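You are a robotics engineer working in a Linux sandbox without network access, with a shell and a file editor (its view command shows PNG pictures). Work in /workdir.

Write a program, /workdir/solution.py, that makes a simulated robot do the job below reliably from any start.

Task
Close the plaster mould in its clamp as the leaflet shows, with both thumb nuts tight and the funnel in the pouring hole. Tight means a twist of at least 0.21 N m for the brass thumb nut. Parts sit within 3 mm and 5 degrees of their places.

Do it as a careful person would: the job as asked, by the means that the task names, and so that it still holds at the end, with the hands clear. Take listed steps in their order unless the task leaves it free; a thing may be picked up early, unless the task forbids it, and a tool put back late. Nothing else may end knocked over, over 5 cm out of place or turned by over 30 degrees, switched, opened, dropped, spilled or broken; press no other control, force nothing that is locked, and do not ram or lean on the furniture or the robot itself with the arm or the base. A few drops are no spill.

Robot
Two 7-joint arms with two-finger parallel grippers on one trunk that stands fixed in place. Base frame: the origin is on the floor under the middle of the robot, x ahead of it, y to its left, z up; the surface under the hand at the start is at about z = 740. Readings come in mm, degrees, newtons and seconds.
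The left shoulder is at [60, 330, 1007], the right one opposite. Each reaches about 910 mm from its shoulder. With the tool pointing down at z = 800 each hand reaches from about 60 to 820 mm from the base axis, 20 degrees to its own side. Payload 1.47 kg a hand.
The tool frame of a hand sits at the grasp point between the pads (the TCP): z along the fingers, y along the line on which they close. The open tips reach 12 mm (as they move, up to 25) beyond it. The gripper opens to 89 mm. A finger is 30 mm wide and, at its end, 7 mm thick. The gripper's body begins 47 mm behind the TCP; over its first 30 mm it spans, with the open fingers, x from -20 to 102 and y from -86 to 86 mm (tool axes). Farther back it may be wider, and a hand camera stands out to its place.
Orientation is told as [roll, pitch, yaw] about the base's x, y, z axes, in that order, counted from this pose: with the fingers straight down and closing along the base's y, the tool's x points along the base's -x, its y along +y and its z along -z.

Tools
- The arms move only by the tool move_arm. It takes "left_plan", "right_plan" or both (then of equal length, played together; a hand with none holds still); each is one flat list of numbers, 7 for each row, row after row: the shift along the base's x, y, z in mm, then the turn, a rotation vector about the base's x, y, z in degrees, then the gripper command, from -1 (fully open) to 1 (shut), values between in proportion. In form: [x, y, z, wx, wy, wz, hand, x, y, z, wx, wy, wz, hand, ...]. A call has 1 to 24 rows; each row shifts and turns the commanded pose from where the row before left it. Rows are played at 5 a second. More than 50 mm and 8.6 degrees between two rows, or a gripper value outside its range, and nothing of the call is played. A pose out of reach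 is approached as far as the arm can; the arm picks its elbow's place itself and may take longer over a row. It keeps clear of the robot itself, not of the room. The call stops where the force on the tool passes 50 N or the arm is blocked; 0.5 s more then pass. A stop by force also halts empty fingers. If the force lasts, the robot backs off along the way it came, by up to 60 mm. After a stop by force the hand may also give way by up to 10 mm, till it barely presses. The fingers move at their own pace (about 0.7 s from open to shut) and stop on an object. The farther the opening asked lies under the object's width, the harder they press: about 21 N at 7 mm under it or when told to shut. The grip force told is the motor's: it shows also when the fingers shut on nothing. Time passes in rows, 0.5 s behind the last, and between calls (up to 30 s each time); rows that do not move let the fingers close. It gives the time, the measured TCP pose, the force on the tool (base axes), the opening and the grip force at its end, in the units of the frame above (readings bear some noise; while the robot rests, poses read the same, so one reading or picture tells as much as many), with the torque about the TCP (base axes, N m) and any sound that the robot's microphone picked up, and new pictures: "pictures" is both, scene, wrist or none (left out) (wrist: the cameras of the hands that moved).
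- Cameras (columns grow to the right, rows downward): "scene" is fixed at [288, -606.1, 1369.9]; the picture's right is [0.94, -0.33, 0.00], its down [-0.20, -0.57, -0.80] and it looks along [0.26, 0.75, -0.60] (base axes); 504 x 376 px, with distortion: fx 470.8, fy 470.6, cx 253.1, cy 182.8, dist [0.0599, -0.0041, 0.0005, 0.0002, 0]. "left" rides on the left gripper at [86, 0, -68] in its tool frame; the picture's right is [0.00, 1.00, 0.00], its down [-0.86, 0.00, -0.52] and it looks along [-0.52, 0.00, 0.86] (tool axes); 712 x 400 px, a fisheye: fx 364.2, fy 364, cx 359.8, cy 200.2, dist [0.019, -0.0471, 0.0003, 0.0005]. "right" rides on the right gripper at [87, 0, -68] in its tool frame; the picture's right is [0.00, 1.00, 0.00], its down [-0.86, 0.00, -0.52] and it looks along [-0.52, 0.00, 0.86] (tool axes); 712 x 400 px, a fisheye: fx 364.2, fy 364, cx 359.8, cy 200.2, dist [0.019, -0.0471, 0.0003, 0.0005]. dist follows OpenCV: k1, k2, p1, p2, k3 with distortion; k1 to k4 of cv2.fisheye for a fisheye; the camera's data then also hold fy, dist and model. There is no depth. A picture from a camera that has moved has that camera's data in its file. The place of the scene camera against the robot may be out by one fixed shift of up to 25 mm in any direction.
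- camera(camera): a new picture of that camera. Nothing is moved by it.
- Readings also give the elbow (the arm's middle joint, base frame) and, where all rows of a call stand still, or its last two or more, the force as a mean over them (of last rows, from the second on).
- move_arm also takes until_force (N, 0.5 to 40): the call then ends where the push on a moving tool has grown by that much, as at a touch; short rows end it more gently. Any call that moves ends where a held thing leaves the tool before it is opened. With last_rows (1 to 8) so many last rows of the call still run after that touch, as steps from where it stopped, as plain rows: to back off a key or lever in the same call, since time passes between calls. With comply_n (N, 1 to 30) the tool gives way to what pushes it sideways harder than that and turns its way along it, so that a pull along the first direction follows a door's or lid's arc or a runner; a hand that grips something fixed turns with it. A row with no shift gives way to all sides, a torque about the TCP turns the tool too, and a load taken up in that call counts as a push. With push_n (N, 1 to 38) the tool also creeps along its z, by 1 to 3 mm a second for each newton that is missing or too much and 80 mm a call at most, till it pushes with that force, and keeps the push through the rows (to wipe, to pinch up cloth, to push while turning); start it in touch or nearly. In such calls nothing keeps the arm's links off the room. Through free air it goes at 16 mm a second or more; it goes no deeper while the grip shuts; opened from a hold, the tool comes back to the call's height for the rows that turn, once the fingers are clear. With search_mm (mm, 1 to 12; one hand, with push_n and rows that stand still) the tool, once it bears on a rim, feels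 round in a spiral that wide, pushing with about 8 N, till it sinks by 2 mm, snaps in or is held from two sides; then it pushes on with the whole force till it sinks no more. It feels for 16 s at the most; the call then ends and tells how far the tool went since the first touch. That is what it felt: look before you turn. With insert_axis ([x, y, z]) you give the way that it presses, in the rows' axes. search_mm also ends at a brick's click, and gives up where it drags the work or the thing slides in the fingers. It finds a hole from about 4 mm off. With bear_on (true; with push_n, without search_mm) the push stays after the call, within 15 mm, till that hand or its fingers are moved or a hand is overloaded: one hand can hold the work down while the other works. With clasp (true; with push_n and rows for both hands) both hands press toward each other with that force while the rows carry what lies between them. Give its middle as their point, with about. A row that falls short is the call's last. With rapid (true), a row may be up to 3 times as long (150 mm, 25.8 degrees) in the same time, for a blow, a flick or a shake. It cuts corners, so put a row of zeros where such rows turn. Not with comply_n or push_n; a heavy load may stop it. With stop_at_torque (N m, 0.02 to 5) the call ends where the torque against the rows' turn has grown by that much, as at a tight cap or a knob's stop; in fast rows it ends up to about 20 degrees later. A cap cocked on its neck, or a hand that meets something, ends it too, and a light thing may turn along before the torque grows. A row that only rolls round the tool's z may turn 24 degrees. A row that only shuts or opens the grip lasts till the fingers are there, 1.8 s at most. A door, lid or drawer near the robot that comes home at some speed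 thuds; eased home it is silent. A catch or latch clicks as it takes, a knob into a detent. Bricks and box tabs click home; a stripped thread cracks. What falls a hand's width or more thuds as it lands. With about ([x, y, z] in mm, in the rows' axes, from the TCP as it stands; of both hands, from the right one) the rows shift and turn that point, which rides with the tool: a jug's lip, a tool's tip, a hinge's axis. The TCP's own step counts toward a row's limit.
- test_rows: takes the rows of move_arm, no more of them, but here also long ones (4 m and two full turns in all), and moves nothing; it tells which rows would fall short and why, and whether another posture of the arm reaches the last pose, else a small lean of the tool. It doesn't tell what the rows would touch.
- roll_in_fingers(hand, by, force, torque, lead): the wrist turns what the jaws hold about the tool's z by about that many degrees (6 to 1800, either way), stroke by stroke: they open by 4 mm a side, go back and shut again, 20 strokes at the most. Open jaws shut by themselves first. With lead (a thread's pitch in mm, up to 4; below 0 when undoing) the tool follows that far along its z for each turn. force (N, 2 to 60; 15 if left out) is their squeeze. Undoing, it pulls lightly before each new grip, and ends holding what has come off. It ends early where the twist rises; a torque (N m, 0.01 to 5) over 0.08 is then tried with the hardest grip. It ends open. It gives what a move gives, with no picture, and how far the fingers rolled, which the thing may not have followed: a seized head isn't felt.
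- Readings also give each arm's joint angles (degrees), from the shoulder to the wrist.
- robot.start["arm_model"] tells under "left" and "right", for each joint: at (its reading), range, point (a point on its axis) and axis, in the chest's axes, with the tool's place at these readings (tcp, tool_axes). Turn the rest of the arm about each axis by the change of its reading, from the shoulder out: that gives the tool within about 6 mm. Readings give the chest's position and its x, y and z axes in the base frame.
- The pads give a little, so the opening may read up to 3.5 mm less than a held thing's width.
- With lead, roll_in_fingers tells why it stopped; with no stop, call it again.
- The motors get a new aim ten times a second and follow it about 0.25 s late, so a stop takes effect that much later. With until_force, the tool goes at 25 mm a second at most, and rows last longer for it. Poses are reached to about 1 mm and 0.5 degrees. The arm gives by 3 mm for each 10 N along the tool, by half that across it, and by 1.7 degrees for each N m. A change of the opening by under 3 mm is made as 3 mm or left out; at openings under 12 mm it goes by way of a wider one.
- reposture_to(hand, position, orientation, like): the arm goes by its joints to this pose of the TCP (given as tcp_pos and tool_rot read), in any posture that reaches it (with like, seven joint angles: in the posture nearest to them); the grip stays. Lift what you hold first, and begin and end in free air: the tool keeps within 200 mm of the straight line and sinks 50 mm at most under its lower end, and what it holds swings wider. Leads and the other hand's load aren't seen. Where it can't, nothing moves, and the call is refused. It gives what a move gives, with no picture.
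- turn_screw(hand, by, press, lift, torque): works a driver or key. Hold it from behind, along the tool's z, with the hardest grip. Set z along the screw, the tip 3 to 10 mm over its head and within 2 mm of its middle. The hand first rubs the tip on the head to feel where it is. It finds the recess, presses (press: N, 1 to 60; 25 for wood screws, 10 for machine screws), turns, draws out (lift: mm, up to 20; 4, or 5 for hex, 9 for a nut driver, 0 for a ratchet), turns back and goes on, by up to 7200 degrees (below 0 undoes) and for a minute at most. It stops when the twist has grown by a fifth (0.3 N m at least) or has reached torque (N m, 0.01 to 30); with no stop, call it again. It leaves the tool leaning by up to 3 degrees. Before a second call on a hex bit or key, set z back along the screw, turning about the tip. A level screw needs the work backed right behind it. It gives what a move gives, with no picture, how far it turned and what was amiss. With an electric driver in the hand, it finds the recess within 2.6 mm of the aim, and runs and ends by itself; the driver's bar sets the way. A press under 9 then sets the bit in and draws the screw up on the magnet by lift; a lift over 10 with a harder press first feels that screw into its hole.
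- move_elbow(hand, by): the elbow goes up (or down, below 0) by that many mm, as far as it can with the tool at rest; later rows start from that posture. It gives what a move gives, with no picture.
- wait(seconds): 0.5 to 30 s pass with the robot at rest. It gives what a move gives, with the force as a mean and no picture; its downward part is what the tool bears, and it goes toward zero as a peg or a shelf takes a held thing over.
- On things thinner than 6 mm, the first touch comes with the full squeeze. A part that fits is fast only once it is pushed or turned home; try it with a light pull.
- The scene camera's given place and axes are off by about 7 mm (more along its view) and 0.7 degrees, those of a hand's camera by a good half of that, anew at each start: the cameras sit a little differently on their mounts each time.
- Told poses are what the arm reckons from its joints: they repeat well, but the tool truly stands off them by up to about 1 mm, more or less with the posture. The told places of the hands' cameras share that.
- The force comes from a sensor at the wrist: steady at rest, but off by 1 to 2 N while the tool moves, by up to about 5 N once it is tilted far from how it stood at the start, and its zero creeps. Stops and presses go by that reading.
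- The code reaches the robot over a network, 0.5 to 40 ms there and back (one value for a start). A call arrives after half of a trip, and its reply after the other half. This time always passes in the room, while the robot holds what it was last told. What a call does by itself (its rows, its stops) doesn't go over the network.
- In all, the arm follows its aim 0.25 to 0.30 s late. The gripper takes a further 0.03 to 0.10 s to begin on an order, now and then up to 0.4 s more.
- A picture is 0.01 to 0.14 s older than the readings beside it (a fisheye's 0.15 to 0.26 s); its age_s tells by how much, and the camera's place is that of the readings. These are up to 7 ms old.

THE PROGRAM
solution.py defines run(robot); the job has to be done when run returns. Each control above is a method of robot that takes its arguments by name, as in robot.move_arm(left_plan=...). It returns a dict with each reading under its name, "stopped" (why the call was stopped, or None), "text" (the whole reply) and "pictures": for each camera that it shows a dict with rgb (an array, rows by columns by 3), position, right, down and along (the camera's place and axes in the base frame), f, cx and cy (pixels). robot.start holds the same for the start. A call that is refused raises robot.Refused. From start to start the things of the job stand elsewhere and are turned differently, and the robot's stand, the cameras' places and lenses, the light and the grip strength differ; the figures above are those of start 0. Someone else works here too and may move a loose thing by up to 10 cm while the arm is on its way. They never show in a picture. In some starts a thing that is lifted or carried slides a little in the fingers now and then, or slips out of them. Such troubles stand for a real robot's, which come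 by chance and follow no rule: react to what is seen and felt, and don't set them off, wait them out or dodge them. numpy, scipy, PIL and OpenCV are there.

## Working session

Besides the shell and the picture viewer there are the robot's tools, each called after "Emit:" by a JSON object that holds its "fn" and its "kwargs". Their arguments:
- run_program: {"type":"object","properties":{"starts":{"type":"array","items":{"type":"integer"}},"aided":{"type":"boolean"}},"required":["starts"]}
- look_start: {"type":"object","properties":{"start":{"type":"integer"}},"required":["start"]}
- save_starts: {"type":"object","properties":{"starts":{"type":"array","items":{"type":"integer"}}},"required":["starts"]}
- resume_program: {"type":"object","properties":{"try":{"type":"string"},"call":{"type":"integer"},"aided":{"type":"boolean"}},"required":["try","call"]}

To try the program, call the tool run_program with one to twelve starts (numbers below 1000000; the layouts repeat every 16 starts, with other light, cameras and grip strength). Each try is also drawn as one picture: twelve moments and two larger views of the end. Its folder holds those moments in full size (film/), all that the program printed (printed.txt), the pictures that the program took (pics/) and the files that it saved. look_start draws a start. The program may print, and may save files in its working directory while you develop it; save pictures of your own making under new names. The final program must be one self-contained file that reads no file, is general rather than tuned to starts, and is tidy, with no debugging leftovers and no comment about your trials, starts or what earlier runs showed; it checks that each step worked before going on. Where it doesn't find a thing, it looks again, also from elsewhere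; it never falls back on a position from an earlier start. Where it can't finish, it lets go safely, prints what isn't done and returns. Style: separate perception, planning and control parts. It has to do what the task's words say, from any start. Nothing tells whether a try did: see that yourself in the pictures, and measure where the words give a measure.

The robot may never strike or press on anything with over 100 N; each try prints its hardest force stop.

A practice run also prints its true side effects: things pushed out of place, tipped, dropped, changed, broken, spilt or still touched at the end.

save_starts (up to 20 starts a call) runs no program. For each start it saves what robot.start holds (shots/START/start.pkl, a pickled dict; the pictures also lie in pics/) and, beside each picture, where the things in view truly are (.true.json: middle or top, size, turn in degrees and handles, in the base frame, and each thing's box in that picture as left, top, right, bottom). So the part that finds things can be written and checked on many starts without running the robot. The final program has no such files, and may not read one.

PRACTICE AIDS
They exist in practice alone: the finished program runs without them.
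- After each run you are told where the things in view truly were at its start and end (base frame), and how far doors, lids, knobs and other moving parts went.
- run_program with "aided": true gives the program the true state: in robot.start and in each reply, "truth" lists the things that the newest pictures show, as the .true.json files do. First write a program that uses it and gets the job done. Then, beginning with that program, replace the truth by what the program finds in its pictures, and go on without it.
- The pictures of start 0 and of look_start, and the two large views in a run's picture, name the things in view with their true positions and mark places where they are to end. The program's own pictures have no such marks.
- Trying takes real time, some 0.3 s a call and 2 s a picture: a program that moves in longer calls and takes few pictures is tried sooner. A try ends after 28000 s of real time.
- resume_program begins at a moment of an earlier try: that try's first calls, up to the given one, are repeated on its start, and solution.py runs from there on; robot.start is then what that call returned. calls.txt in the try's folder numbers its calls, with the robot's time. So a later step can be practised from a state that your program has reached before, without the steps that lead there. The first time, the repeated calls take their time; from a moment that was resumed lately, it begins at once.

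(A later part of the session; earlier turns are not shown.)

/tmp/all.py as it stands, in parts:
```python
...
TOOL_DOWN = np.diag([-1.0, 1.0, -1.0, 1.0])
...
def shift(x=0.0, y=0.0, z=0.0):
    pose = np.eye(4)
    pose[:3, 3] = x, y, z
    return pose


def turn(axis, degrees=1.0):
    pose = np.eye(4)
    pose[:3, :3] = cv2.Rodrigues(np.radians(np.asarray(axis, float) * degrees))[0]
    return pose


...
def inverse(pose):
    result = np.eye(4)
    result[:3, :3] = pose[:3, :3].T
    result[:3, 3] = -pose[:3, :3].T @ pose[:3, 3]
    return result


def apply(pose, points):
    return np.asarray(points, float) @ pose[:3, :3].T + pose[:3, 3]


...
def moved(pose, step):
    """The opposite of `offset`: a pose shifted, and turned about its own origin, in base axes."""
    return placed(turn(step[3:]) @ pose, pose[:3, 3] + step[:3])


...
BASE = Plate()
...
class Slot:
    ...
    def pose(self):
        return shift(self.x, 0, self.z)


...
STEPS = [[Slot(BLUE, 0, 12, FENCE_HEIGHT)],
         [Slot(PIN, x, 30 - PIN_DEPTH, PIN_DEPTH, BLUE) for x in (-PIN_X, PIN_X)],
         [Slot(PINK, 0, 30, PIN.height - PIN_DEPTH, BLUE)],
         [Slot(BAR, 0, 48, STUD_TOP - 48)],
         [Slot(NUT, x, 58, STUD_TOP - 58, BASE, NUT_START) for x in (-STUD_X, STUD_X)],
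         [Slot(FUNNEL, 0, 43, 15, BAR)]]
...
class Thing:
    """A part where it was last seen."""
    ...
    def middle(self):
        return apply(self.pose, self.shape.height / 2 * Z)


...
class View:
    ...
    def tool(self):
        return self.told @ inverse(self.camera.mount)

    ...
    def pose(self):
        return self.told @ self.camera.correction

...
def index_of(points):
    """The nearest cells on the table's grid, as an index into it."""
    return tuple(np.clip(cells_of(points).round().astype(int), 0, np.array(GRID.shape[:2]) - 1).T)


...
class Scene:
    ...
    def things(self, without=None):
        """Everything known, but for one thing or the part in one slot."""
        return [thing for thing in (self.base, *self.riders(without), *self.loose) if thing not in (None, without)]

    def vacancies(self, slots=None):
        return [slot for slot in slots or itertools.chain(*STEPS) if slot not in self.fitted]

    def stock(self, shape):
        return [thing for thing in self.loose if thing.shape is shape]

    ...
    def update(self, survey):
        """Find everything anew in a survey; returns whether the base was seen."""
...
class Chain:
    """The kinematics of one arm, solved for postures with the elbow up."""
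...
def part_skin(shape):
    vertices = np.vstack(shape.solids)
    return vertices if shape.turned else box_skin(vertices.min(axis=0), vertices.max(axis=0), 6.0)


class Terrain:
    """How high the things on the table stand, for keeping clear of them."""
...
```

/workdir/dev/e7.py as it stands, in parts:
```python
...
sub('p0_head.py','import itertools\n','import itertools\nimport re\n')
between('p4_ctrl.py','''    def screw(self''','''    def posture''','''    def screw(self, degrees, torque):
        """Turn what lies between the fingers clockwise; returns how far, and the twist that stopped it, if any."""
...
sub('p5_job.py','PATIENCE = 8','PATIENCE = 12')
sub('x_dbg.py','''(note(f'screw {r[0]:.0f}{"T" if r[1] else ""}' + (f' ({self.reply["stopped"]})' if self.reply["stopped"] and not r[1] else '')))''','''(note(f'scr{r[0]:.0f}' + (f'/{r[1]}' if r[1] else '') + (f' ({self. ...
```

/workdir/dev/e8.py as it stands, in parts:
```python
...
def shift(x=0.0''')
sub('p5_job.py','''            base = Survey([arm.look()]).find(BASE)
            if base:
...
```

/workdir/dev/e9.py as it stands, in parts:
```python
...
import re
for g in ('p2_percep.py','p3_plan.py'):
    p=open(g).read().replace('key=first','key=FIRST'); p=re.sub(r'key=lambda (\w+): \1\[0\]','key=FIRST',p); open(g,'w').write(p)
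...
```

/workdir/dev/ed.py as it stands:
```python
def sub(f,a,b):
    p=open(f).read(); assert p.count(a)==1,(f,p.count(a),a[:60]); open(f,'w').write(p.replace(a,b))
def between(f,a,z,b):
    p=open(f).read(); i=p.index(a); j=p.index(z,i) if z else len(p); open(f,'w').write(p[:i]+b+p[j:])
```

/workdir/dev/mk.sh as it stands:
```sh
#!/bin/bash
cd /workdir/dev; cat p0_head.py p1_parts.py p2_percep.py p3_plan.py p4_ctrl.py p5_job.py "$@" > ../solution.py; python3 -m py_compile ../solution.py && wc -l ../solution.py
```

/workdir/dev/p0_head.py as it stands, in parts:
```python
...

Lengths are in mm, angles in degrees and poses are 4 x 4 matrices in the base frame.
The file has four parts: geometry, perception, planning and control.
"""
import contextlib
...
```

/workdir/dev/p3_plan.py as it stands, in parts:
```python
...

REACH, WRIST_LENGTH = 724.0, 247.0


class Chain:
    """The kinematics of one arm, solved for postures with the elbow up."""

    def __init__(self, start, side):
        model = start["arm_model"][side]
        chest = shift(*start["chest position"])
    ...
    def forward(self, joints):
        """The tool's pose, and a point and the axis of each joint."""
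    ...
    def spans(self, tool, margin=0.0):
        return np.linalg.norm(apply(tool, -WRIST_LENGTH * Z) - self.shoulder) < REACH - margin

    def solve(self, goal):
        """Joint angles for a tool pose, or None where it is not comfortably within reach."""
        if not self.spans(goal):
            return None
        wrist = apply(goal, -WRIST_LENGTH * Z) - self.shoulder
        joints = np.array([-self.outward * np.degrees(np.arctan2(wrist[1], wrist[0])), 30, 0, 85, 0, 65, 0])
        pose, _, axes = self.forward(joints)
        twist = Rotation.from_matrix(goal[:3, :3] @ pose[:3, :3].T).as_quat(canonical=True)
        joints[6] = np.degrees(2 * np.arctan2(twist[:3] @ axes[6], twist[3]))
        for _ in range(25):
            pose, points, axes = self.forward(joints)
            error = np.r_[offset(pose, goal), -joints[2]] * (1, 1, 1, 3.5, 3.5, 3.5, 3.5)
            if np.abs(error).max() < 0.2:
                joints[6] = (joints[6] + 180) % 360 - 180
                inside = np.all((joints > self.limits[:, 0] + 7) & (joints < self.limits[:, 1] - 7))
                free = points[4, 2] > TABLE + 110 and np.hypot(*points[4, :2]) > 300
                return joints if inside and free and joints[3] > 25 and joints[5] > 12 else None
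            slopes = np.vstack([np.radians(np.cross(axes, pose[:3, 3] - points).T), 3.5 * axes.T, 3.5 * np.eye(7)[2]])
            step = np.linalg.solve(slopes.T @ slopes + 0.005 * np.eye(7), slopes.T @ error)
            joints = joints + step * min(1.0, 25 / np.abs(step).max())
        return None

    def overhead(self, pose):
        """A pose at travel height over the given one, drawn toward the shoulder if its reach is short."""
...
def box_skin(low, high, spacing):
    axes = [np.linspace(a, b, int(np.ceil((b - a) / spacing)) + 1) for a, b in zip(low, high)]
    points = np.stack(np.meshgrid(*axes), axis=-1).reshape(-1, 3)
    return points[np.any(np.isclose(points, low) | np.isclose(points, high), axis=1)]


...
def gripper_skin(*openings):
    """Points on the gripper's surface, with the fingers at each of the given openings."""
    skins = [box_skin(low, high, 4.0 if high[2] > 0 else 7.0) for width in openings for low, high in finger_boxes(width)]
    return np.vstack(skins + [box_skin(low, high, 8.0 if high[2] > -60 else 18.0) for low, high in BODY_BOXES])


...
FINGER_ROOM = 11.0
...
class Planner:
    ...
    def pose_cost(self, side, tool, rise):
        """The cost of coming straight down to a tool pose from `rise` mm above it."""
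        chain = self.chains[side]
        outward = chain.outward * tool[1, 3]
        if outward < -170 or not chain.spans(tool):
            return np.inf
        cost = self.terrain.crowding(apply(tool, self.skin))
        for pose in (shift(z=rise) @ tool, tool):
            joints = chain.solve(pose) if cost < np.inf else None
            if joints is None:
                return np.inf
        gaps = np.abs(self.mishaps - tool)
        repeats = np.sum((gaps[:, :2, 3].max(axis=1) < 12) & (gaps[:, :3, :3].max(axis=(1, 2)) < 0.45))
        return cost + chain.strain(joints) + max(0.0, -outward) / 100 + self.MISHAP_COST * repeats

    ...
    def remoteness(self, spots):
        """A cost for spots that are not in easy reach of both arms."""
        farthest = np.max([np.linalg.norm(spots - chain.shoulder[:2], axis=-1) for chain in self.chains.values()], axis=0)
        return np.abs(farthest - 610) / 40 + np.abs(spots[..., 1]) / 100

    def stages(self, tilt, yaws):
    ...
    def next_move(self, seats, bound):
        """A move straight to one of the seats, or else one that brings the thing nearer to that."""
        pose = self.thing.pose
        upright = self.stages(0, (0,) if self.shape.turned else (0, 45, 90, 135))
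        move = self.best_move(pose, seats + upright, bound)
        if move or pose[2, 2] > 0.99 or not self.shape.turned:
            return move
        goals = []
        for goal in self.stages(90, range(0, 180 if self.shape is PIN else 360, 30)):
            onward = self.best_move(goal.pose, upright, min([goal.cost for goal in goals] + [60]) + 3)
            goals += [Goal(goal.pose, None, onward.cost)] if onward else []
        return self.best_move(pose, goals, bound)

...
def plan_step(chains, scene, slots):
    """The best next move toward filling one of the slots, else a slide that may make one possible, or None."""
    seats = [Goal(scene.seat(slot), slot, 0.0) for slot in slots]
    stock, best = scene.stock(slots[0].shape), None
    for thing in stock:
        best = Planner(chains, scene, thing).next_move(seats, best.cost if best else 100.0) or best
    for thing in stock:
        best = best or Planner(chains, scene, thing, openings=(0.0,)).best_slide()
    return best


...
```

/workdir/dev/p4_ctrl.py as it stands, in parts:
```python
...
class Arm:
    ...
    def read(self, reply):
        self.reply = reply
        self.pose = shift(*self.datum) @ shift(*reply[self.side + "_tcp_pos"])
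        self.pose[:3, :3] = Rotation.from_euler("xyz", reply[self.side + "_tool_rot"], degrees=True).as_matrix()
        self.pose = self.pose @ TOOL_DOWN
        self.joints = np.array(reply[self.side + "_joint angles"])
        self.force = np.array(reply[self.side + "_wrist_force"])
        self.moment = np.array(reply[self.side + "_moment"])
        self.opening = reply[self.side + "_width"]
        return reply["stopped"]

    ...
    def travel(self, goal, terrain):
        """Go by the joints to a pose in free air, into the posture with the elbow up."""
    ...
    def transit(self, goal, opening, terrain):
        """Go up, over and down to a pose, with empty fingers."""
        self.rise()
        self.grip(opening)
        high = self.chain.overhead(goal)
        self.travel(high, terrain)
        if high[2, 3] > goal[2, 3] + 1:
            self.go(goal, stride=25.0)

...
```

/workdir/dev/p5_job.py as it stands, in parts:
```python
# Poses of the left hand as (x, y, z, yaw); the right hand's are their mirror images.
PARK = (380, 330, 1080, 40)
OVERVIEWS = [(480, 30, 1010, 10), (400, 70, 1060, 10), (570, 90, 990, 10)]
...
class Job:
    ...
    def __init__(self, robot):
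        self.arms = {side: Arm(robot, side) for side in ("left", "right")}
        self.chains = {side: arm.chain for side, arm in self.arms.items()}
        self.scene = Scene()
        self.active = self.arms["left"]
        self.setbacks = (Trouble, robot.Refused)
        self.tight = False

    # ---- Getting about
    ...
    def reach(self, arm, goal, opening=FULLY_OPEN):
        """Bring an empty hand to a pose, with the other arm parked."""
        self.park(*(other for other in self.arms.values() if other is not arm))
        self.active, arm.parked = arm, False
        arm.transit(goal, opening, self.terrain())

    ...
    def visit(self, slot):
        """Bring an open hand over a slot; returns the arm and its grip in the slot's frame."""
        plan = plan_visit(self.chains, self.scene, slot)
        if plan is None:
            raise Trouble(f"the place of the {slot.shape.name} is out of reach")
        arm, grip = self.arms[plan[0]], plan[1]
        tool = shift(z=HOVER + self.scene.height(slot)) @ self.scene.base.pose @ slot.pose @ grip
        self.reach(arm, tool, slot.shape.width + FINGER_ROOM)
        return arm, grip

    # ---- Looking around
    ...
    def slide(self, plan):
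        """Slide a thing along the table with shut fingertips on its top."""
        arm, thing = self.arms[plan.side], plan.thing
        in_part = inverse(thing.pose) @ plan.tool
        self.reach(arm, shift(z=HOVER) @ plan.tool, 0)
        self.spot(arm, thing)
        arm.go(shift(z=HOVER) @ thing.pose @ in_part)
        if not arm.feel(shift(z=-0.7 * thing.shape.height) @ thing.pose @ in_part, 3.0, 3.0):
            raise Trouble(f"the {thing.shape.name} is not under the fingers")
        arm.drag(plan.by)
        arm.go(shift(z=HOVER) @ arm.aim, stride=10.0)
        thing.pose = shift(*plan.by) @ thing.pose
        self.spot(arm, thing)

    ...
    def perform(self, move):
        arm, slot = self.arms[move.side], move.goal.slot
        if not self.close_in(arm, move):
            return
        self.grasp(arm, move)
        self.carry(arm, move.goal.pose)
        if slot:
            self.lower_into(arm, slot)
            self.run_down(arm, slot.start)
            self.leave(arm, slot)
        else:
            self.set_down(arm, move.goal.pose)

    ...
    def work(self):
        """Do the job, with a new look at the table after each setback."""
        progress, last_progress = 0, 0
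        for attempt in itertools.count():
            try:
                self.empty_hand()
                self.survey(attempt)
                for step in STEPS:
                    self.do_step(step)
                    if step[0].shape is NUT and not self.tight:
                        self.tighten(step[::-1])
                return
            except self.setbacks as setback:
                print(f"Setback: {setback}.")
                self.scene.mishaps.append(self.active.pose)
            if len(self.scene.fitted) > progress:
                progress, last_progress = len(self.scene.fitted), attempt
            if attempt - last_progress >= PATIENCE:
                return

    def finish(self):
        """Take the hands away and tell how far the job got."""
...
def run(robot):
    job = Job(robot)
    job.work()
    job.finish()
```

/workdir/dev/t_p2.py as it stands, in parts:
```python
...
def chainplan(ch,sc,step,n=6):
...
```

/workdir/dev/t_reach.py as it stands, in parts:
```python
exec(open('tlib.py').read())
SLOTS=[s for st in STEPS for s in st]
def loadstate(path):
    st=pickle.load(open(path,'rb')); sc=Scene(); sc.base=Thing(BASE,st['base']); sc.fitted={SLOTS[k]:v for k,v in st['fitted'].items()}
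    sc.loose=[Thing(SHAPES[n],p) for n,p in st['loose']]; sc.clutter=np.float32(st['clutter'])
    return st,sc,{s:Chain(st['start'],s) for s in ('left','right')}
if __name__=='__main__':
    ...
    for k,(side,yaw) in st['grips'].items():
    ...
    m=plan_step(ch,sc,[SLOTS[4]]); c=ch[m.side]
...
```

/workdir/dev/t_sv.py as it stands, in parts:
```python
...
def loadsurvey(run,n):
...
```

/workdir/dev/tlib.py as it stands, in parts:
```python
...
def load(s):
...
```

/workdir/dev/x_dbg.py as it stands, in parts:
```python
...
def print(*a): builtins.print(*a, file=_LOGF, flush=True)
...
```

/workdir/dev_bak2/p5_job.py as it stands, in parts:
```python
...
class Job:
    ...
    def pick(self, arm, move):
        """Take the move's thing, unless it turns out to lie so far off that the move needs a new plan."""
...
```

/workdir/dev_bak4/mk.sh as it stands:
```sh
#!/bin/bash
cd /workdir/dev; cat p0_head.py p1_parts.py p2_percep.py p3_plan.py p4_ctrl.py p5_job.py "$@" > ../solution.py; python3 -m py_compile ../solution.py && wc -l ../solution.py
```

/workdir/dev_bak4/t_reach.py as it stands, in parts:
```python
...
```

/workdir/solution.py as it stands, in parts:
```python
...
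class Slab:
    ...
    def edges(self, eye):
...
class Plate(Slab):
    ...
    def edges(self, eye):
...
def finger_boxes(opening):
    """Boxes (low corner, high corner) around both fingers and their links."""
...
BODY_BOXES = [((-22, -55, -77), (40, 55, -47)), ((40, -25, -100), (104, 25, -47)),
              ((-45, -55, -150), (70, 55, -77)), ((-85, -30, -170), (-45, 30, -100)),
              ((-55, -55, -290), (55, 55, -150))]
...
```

```bash
cd /workdir/dev; cat > /tmp/e.py <<'E'
exec(open('ed.py').read())
sub('p3_plan.py','''        outward = chain.outward * tool[1, 3]
        if outward < -170 or not chain.spans(tool):
''','''        outward = chain.outward * tool[1, 3]
        if min(outward, chain.outward * wrist_of(tool)[1]) < -MOST_CROSSING or not chain.spans(tool):
''')
sub('p3_plan.py','''REACH, WRIST_LENGTH = 724.0, 247.0

''','''REACH, WRIST_LENGTH = 724.0, 247.0
MOST_CROSSING = 175.0  # how far a hand may go over to the parked arm's side


def wrist_of(tool):
    return apply(tool, -WRIST_LENGTH * Z)

''')
sub('p3_plan.py','np.linalg.norm(apply(tool, -WRIST_LENGTH * Z) - self.shoulder)','np.linalg.norm(wrist_of(tool) - self.shoulder)')
sub('p3_plan.py','wrist = apply(goal, -WRIST_LENGTH * Z) - self.shoulder','wrist = wrist_of(goal) - self.shoulder')
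sub('p3_plan.py','self.MISHAP_COST * repeats','self.MISHAP_COST * repeats ** 2')
sub('p3_plan.py','''        if move or pose[2, 2] > 0.99 or not self.shape.turned:
''','''        if move or bound < self.STAGING_COST or pose[2, 2] > 0.99 or not self.shape.turned:
''')
sub('p3_plan.py','''    stock, best = scene.stock(slots[0].shape), None
''','''    stock, best = sorted(scene.stock(slots[0].shape), key=lambda thing: -thing.pose[2, 2]), None
''')
sub('p4_ctrl.py','''        high = self.chain.overhead(goal)
        self.travel(high, terrain)
''','''        high = self.chain.overhead(goal)
        high = goal if self.chain.solve(high) is None else high
        self.travel(high, terrain)
''')
sub('p5_job.py','PARK = (380, 330, 1080, 40)','PARK = (360, 390, 1080, 40)')
sub('p5_job.py','''        self.setbacks = (Trouble, robot.Refused)
''','''        self.setbacks = (Trouble, robot.Refused)
        self.intent = []  # the tool's poses in the plan at hand
''')
sub('p5_job.py','''        self.reach(arm, tool, slot.shape.width + FINGER_ROOM)
        return arm, grip
''','''        self.intent = [tool]
        self.reach(arm, tool, slot.shape.width + FINGER_ROOM)
        return arm, grip
''')
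sub('p5_job.py','''        in_part = inverse(thing.pose) @ plan.tool
''','''        in_part, self.intent = inverse(thing.pose) @ plan.tool, [plan.tool]
''')
sub('p5_job.py','''        arm, slot = self.arms[move.side], move.goal.slot
''','''        arm, slot = self.arms[move.side], move.goal.slot
        self.intent = [move.pick, move.goal.pose @ move.grip]
''')
sub('p5_job.py','''                self.scene.mishaps.append(self.active.pose)
''','''                self.scene.mishaps += self.intent
                self.intent = []
''')
E
python3 /tmp/e.py
cat > t_q.py <<'E'
__name__='x'
exec(open('t_reach.py').read())
for path in ('032_start135/state804','032_start138/state482','032_start137/state1161'):
    st,sc,ch=loadstate(f'../runs/{path}.pkl')
    slots=next(sc.vacancies(s) for s in STEPS if sc.vacancies(s))
    t=time.time(); m=plan_step(ch,sc,slots); c=ch[m.side]; print(path,m.side,m.cost,m.pick[:3,2], time.time()-t)
    for p in (m.pick,shift(z=80)@m.pick,c.overhead(shift(z=80)@m.pick)):
        j=c.solve(p); print('  ',p[:3,3].round(),np.linalg.norm(apply(p,-WRIST_LENGTH*Z)-c.shoulder).round(1),j, j is not None and c.forward(j)[1][[3,4]].round())
for s,c in ch.items(): print(c.solve(shift(360,c.outward*390,1080)@turn(Z,c.outward*40)@TOOL_DOWN))
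st,sc,ch=loadstate(f'../runs/032_start138/state482.pkl'); c=ch['right']
m=plan_step(ch,sc,sc.vacancies(STEPS[1]))
for dz in range(80,130,4):
    p=shift(z=dz)@m.pick; print(dz,np.linalg.norm(wrist_of(p)-c.shoulder).round(1),c.solve(p))
E
python3 t_q.py
```

```text
032_start135/state804 right 50.83259473116083 [-0.21  0.8  -0.56] 17.600960731506348
   [448.  42. 768.] 484.6 [  26.74   33.52   -0.    118.03   81.74   55.08 -145.33] [[ 244. -237. 1222.]
 [ 450. -133.  958.]]
   [448.  42. 848.] 474.5 [  26.41   22.08    0.    121.09   75.92   56.9  -135.45] [[ 202. -259. 1259.]
 [ 442. -140. 1031.]]
   [448.  42. 902.] 475.2 [  26.05   15.4     0.    121.45   71.87   58.88 -128.35] [[ 176. -274. 1276.]
 [ 437. -146. 1079.]]
032_start138/state482 right 6.804621598712497 [-0.33  0.09 -0.94] 0.24550867080688477
   [621. -16. 796.] 705.9 [24.51 62.6   0.   47.82 12.62 85.37 36.76] [[ 319. -212. 1095.]
 [ 635.  -67. 1048.]]
   [621. -16. 876.] 712.8 [24.23 61.21  0.   37.35 12.6  97.   39.09] [[ 317. -214. 1102.]
 [ 637.  -70. 1128.]]
   [621. -16. 904.] 717.3 None False
032_start137/state1161 right 9.604983187447601 [ 0.22 -0.45 -0.87] 0.5094738006591797
   [366.  49. 781.] 550.3 [ 61.12  31.28   0.   107.24 -27.57  62.59 -37.82] [[ 155. -158. 1230.]
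 [ 293.   92. 1025.]]
   [366.  49. 861.] 554.3 [ 61.75  23.24  -0.   105.26 -25.43  71.77 -42.23] [[ 138. -186. 1256.]
 [ 287.   93. 1103.]]
   [366.  49. 905.] 561.3 None False
[ -11.31  -33.53   -0.    128.66    0.     84.86 -151.32]
[ -11.32  -33.58    0.    128.69   -0.     84.89 -151.3 ]
80 712.8 [24.23 61.21  0.   37.35 12.6  97.   39.09]
84 713.3 [24.21 61.44  0.   36.29 12.62 97.81 39.25]
88 713.9 [24.19 61.74  0.   35.11 12.64 98.68 39.43]
92 714.6 [24.17 62.11  0.   33.79 12.67 99.61 39.62]
96 715.2 [ 24.15  62.57   0.    32.3   12.7  100.61  39.82]
100 715.9 [ 24.11  63.61   0.    29.77  12.76 102.09  40.12]
104 716.6 [ 24.07  64.77   0.    27.    12.83 103.65  40.45]
108 717.3 None
112 718.0 None
116 718.7 None
120 719.5 None
124 720.3 None
128 721.1 None
```

View /workdir/runs/032_start137/film.png

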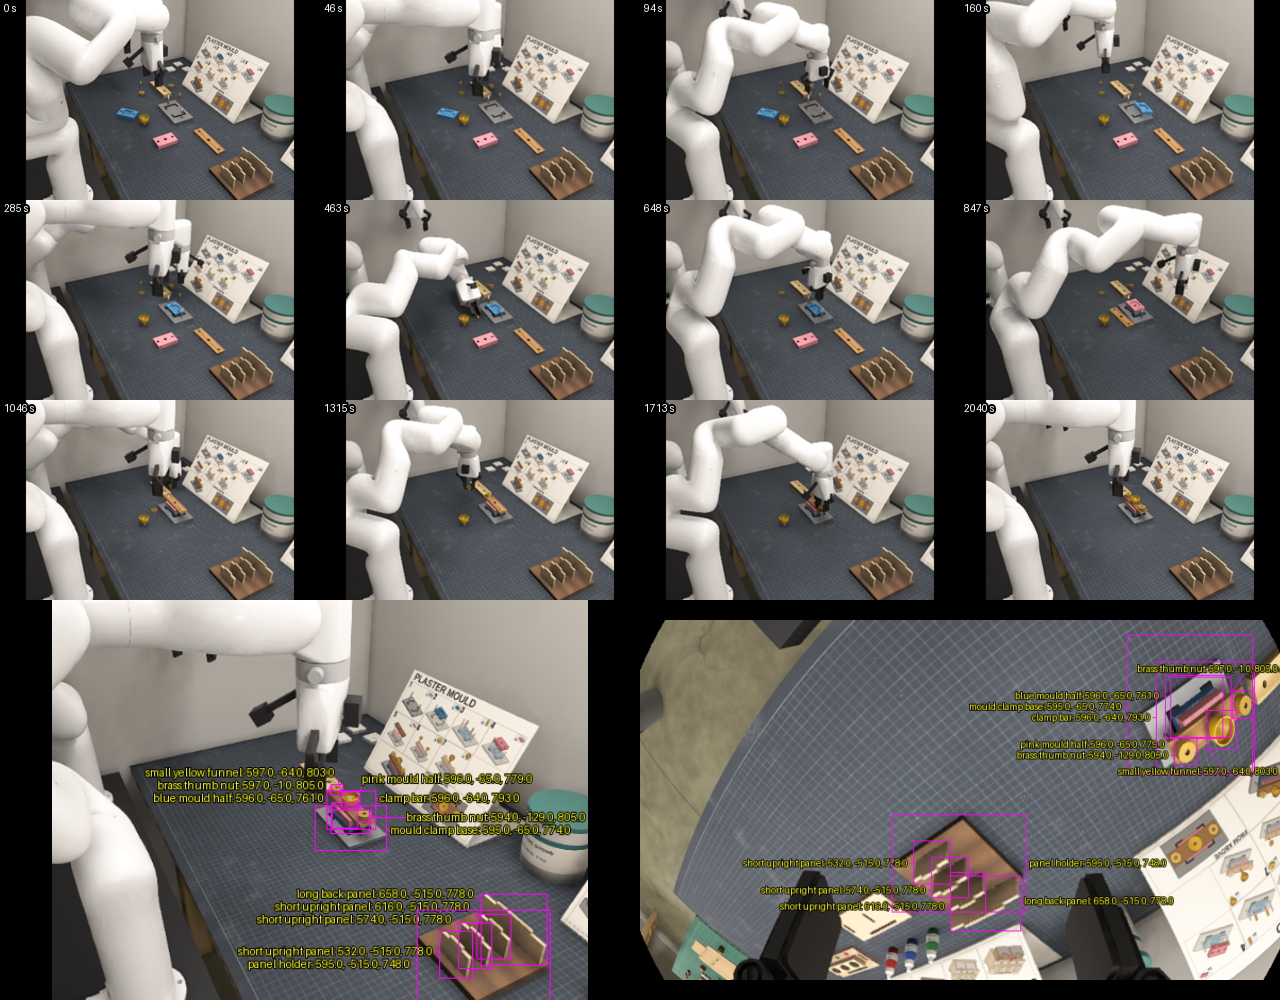

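```bash
cd /workdir/dev; cat t_p2.py | head -40; ls -d ../runs/0{23,25,29,3}*/state109.pkl | wc -l; ls ../runs | tail -50 | tr '\n' ' '
```

```text
__name__='x'
exec(open('t_reach.py').read())
def show(m):
    if m is None: return 'None'
    if isinstance(m,Slide): return f'SLIDE {m.side} {m.by.round()} tilt {angle_between(m.tool[:3,2],-Z):.0f}'
    return f'{m.side} c{m.cost:.0f} t{angle_between(m.pick[:3,2],-Z):.0f}/{angle_between((m.goal.pose@m.grip)[:3,2],-Z):.0f} '+('seat' if m.goal.slot else f'stage {m.goal.pose[:2,3].round()} up {m.goal.pose[2,2]:.1f}')
def chainplan(ch,sc,step,n=6):
    out=[]
    for k in range(n):
        t=time.time(); m=plan_step(ch,sc,sc.vacancies(step)); out.append(show(m)+f' {time.time()-t:.0f}s')
        if m is None: return False,out
        if isinstance(m,Slide): m.thing.pose=shift(*m.by)@m.thing.pose
        elif m.goal.slot: return True,out
        else:
            m.thing.pose=m.goal.pose
            if m.thing.shape is FUNNEL and abs(m.goal.pose[2,2])<0.1: m.thing.pose=placed(level_frame(m.goal.pose),np.r_[m.goal.pose[:2,3],TABLE])@lying(FUNNEL,62)
    return False,out
if sys.argv[0]=='t_p2.py':
    st,sc,ch=loadstate('../runs/025_start124/state364.pkl'); print(chainplan(ch,sc,STEPS[3]))
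    st,sc,ch=loadstate('../runs/025_start117/state479.pkl'); print(chainplan(ch,sc,STEPS[4]))
    for yaw in (0,60,130,200):
        for tilt in (62,180):
            st,sc,ch=loadstate('../runs/025_start117/state479.pkl')
            f=sc.stock(FUNNEL)[0]; f.pose=shift(450,-200+yaw,TABLE)@turn(Z,yaw)@lying(FUNNEL,tilt); sc.loose=[f]
            print(yaw,tilt,chainplan(ch,sc,STEPS[5]))
32
011_start12 012_start12 013_start12 014_start12 015_start12 016_start12 017_start12 018_start12 019_start12 020_start12 021_start12 022_start12 023_start101 023_start103 023_start104 023_start105 023_start106 023_start107 023_start109 023_start110 023_start111 023_start112 023_start98 023_start99 024_start109 025_start113 025_start115 025_start116 025_start117 025_start118 025_start120 025_start122 025_start124 025_start125 025_start126 025_start127 025_start128 026_start115 027_start124 028_start117 029_start117 030_start126 031_start129 031_start130 031_start132 031_start134 032_start135 032_start136 032_start137 032_start138 ls: cannot access '../runs/029*/state109.pkl': No such file or directory
```

```bash
cd /workdir/dev; cat > t_mc.py <<'E'
exec(open('t_p2.py').read())
import glob
seed=int(sys.argv[1]); rng=np.random.default_rng(seed)
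runs=sorted(p.split('/')[2] for p in glob.glob('../runs/0[23][512]_*/survey109.pkl'))[seed%2::2]
src2=open('t_sv.py').read().split("if __name__")[0].split('\n',1)[1]; exec(src2)
N=F=0
for run in runs:
    sc0,sv=loadsurvey(run,109); sc0.update(sv); del sv
    st=pickle.load(open(f'../runs/{run}/state109.pkl','rb')); ch={s:Chain(st['start'],s) for s in ('left','right')}
    for k,step in enumerate(STEPS):
        for rep in range(3):
            sc=copy.copy(sc0); sc.base=Thing(BASE,sc0.base.pose); sc.loose=[Thing(t.shape,t.pose.copy()) for t in sc0.loose]; sc.fitted={}
            for s in itertools.chain(*STEPS[:k]):
                sc.fitted[s]=s.pose; sc.loose.remove(sc.stock(s.shape)[0])
            stock=sc.stock(step[0].shape); th=stock[rng.integers(len(stock))]
            for o in stock:
                if o is not th: sc.loose.remove(o); s=step[rng.integers(2)]; sc.fitted[s]=s.pose
            room=Terrain(sc.clutter,sc.things(th)).room(); p0=th.pose
            for _ in range(200):
                d=rng.uniform(30,100)*turn(Z,rng.uniform(0,360))[:3,0]
                th.pose=moved(p0,np.r_[d,0,0,rng.uniform(-40,40)])
                gap=room[index_of(apply(th.pose,part_skin(th.shape)))].min()
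                if gap>6 and th.middle()[0]>290 and room[index_of(th.middle())]>0: break
            else: continue
            m0=th.middle().round(); ok,out=chainplan(ch,sc,step,9); N+=1; F+=not ok
            if not ok or len(out)>2: print(run,th.shape.name,'from',p0[:2,3].round(),'to',m0,'gap %.0f'%gap,ok,out,flush=True)
print(N,F)
E
(python3 t_mc.py 0 > /tmp/a.txt 2>&1 &  python3 t_mc.py 1 > /tmp/b.txt 2>&1; wait); cat /tmp/a.txt /tmp/b.txt | cut -c1-330
```

```text
025_start115 guide pin from [649. 255.] to [694. 245. 745.] gap 35 True ['left c28 t0/0 stage [672.  28.] up -0.0 5s', 'left c28 t56/34 stage [528.  72.] up 1.0 0s', 'left c1 t0/0 seat 0s']
198 0
180 0
```

```bash
cd /workdir/dev; ./mk.sh; awk 'length>120 {print FILENAME": "FNR": "length}' p?_*.py; python3 -m pyflakes ../solution.py 2>&1 | head; python3 - <<'E'
import re,ast,collections
s=open('/workdir/solution.py').read(); t=ast.parse(s)
names=[]
for n in ast.walk(t):
    if isinstance(n,(ast.FunctionDef,ast.ClassDef)): names.append(n.name)
    if isinstance(n,ast.Name) and isinstance(n.ctx,ast.Store): names.append(n.id)
    if isinstance(n,ast.Attribute) and isinstance(n.ctx,ast.Store): names.append(n.attr)
    if isinstance(n,ast.arg): names.append(n.arg)
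    if isinstance(n,ast.alias): names.append(n.name)
c=collections.Counter(re.findall(r'\w+',s))
print(sorted({n for n in names if c[n]<2}))
# locals stored but never loaded
for f in ast.walk(t):
    if isinstance(f,ast.FunctionDef):
        st={n.id for n in ast.walk(f) if isinstance(n,ast.Name) and isinstance(n.ctx,ast.Store)}|{a.arg for a in f.args.args}
        ld={n.id for n in ast.walk(f) if isinstance(n,ast.Name) and isinstance(n.ctx,ast.Load)}
        if st-ld-{'_','self'}: print(f.name,st-ld-{'_','self'})
attrs=collections.Counter(n.attr for n in ast.walk(t) if isinstance(n,ast.Attribute) and isinstance(n.ctx,ast.Load))
print({n.attr for n in ast.walk(t) if isinstance(n,ast.Attribute) and isinstance(n.ctx,ast.Store) and not attrs[n.attr]})
E
grep -n "#" ../solution.py | grep -v "====\|# ----" | cut -c1-170; sed -n 1,75p p2_percep.py | tail -12
```

```text
1860 ../solution.py
p3_plan.py: 104: 121
p3_plan.py: 311: 122
python3.13: No module named pyflakes
['moment', 'numpy', 'run']
edges {'eye'}
held {'opening'}
{'moment', 'force'}
20:# Geometry
179:        self.rim[:, 2] -= 1.0  # the plate's edge is rounded
242:NUT_START = 7.2  # how high over its seat a nut rests on the first turn of the thread
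273:# The leaflet's steps. `entry` is the height over its seat at which a part engages, `guide` is the
274:# part that it engages with, and `start` is the height at which it comes to rest without being turned.
322:# Perception
886:# Planning
890:MOST_CROSSING = 175.0  # how far a hand may go over to the parked arm's side
1040:# For each part: the height on its axis at which it is pinched, and how much lower the fingertips go.
1122:    MISHAP_COST = 2.0  # for a pose like one in which something went wrong
1124:    NUT_DROP = 12.0  # how far a nut may fall when slanted fingers cannot set it right down
1242:        contacts = [(0, 0), (0, 10), (0, -10), (30, -FINGER_HALF_WIDTH)]  # the tool's pitch, and where its tips touch
1283:# Control
1481:# Poses of the left hand as (x, y, z, yaw); the right hand's are their mirror images.
1488:TIGHT_TORQUE, LEAST_TORQUE = 0.30, 0.24  # N m; a weak grip slips before the first is reached
1489:PATIENCE = 12  # setbacks in a row before the job is given up
1502:        self.intent = []  # the tool's poses in the plan at hand

    def contains(self, pixels, margin=4):
        rows, columns = self.image.shape[:2]
        inside = np.all((pixels >= margin) & (pixels < (columns - margin, rows - margin)), axis=-1)
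        return inside & (np.linalg.norm((pixels - self.camera.centre) / self.camera.focal, axis=-1) < 0.97)

    def sample(self, pixels, image=None, mode=cv2.INTER_LINEAR):
        return cv2.remap(self.image if image is None else image, np.float32(pixels), None, mode)

    def hides(self, points, others=()):
        """Which points lie behind the fingers or behind the given things."""
        boxes = [(self.tool, low, high) for low, high in finger_boxes(self.opening + 1.5)]
```

```bash
cd /workdir/dev; cat > /tmp/e.py <<'E'
exec(open('ed.py').read())
sub('p4_ctrl.py','''        self.force = np.array(reply[self.side + "_wrist_force"])
        self.moment = np.array(reply[self.side + "_moment"])
''','')
s=open('x_dbg.py').read().replace('self.force','self.reply[self.side + "_wrist_force"]'); open('x_dbg.py','w').write(s)
sub('p3_plan.py','''    skins = [box_skin(low, high, 4.0 if high[2] > 0 else 7.0) for width in openings for low, high in finger_boxes(width)]
    return np.vstack(skins + [box_skin(low, high, 8.0 if high[2] > -60 else 18.0) for low, high in BODY_BOXES])
''','''    fingers = [box for opening in openings for box in finger_boxes(opening)]
    return np.vstack([box_skin(low, high, 4.0 if high[2] > 0 else 7.0) for low, high in fingers]
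                     + [box_skin(low, high, 8.0 if high[2] > -60 else 18.0) for low, high in BODY_BOXES])
''')
sub('p3_plan.py','''        farthest = np.max([np.linalg.norm(spots - chain.shoulder[:2], axis=-1) for chain in self.chains.values()], axis=0)
        return np.abs(farthest - 610) / 40 + np.abs(spots[..., 1]) / 100
''','''        distances = [np.linalg.norm(spots - chain.shoulder[:2], axis=-1) for chain in self.chains.values()]
        return np.abs(np.max(distances, axis=0) - 610) / 40 + np.abs(spots[..., 1]) / 100
''')
sub('p0_head.py','''Lengths are in mm, angles in degrees and poses are 4 x 4 matrices in the base frame.
The file has four parts: geometry, perception, planning and control.
''','''The order is: blue half, both guide pins, pink half, clamp bar, both thumb nuts, funnel.

Geometry    poses, and the shapes of the parts and of the gripper.
Perception  finds parts by colour in the hand cameras' pictures and fits their edges.
Planning    chooses arm, grip and goal; a part that lies badly is first turned or slid on the table.
Control     moves the arms, checks each step by sight or touch, and looks anew after a setback.

Lengths are in mm, angles in degrees, and poses are 4 x 4 matrices in the base frame.
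''')
sub('p5_job.py','''    job.work()
    job.finish()
''','''    try:
        job.work()
    finally:
        job.finish()
''')
E
python3 /tmp/e.py; ./mk.sh; awk 'length>120' ../solution.py; md5sum ../solution.py; cp ../solution.py /workdir/final_a.py
```

```text
1867 ../solution.py
9627dc4478ef56cc145cfe4ccf8992c2  ../solution.py
```

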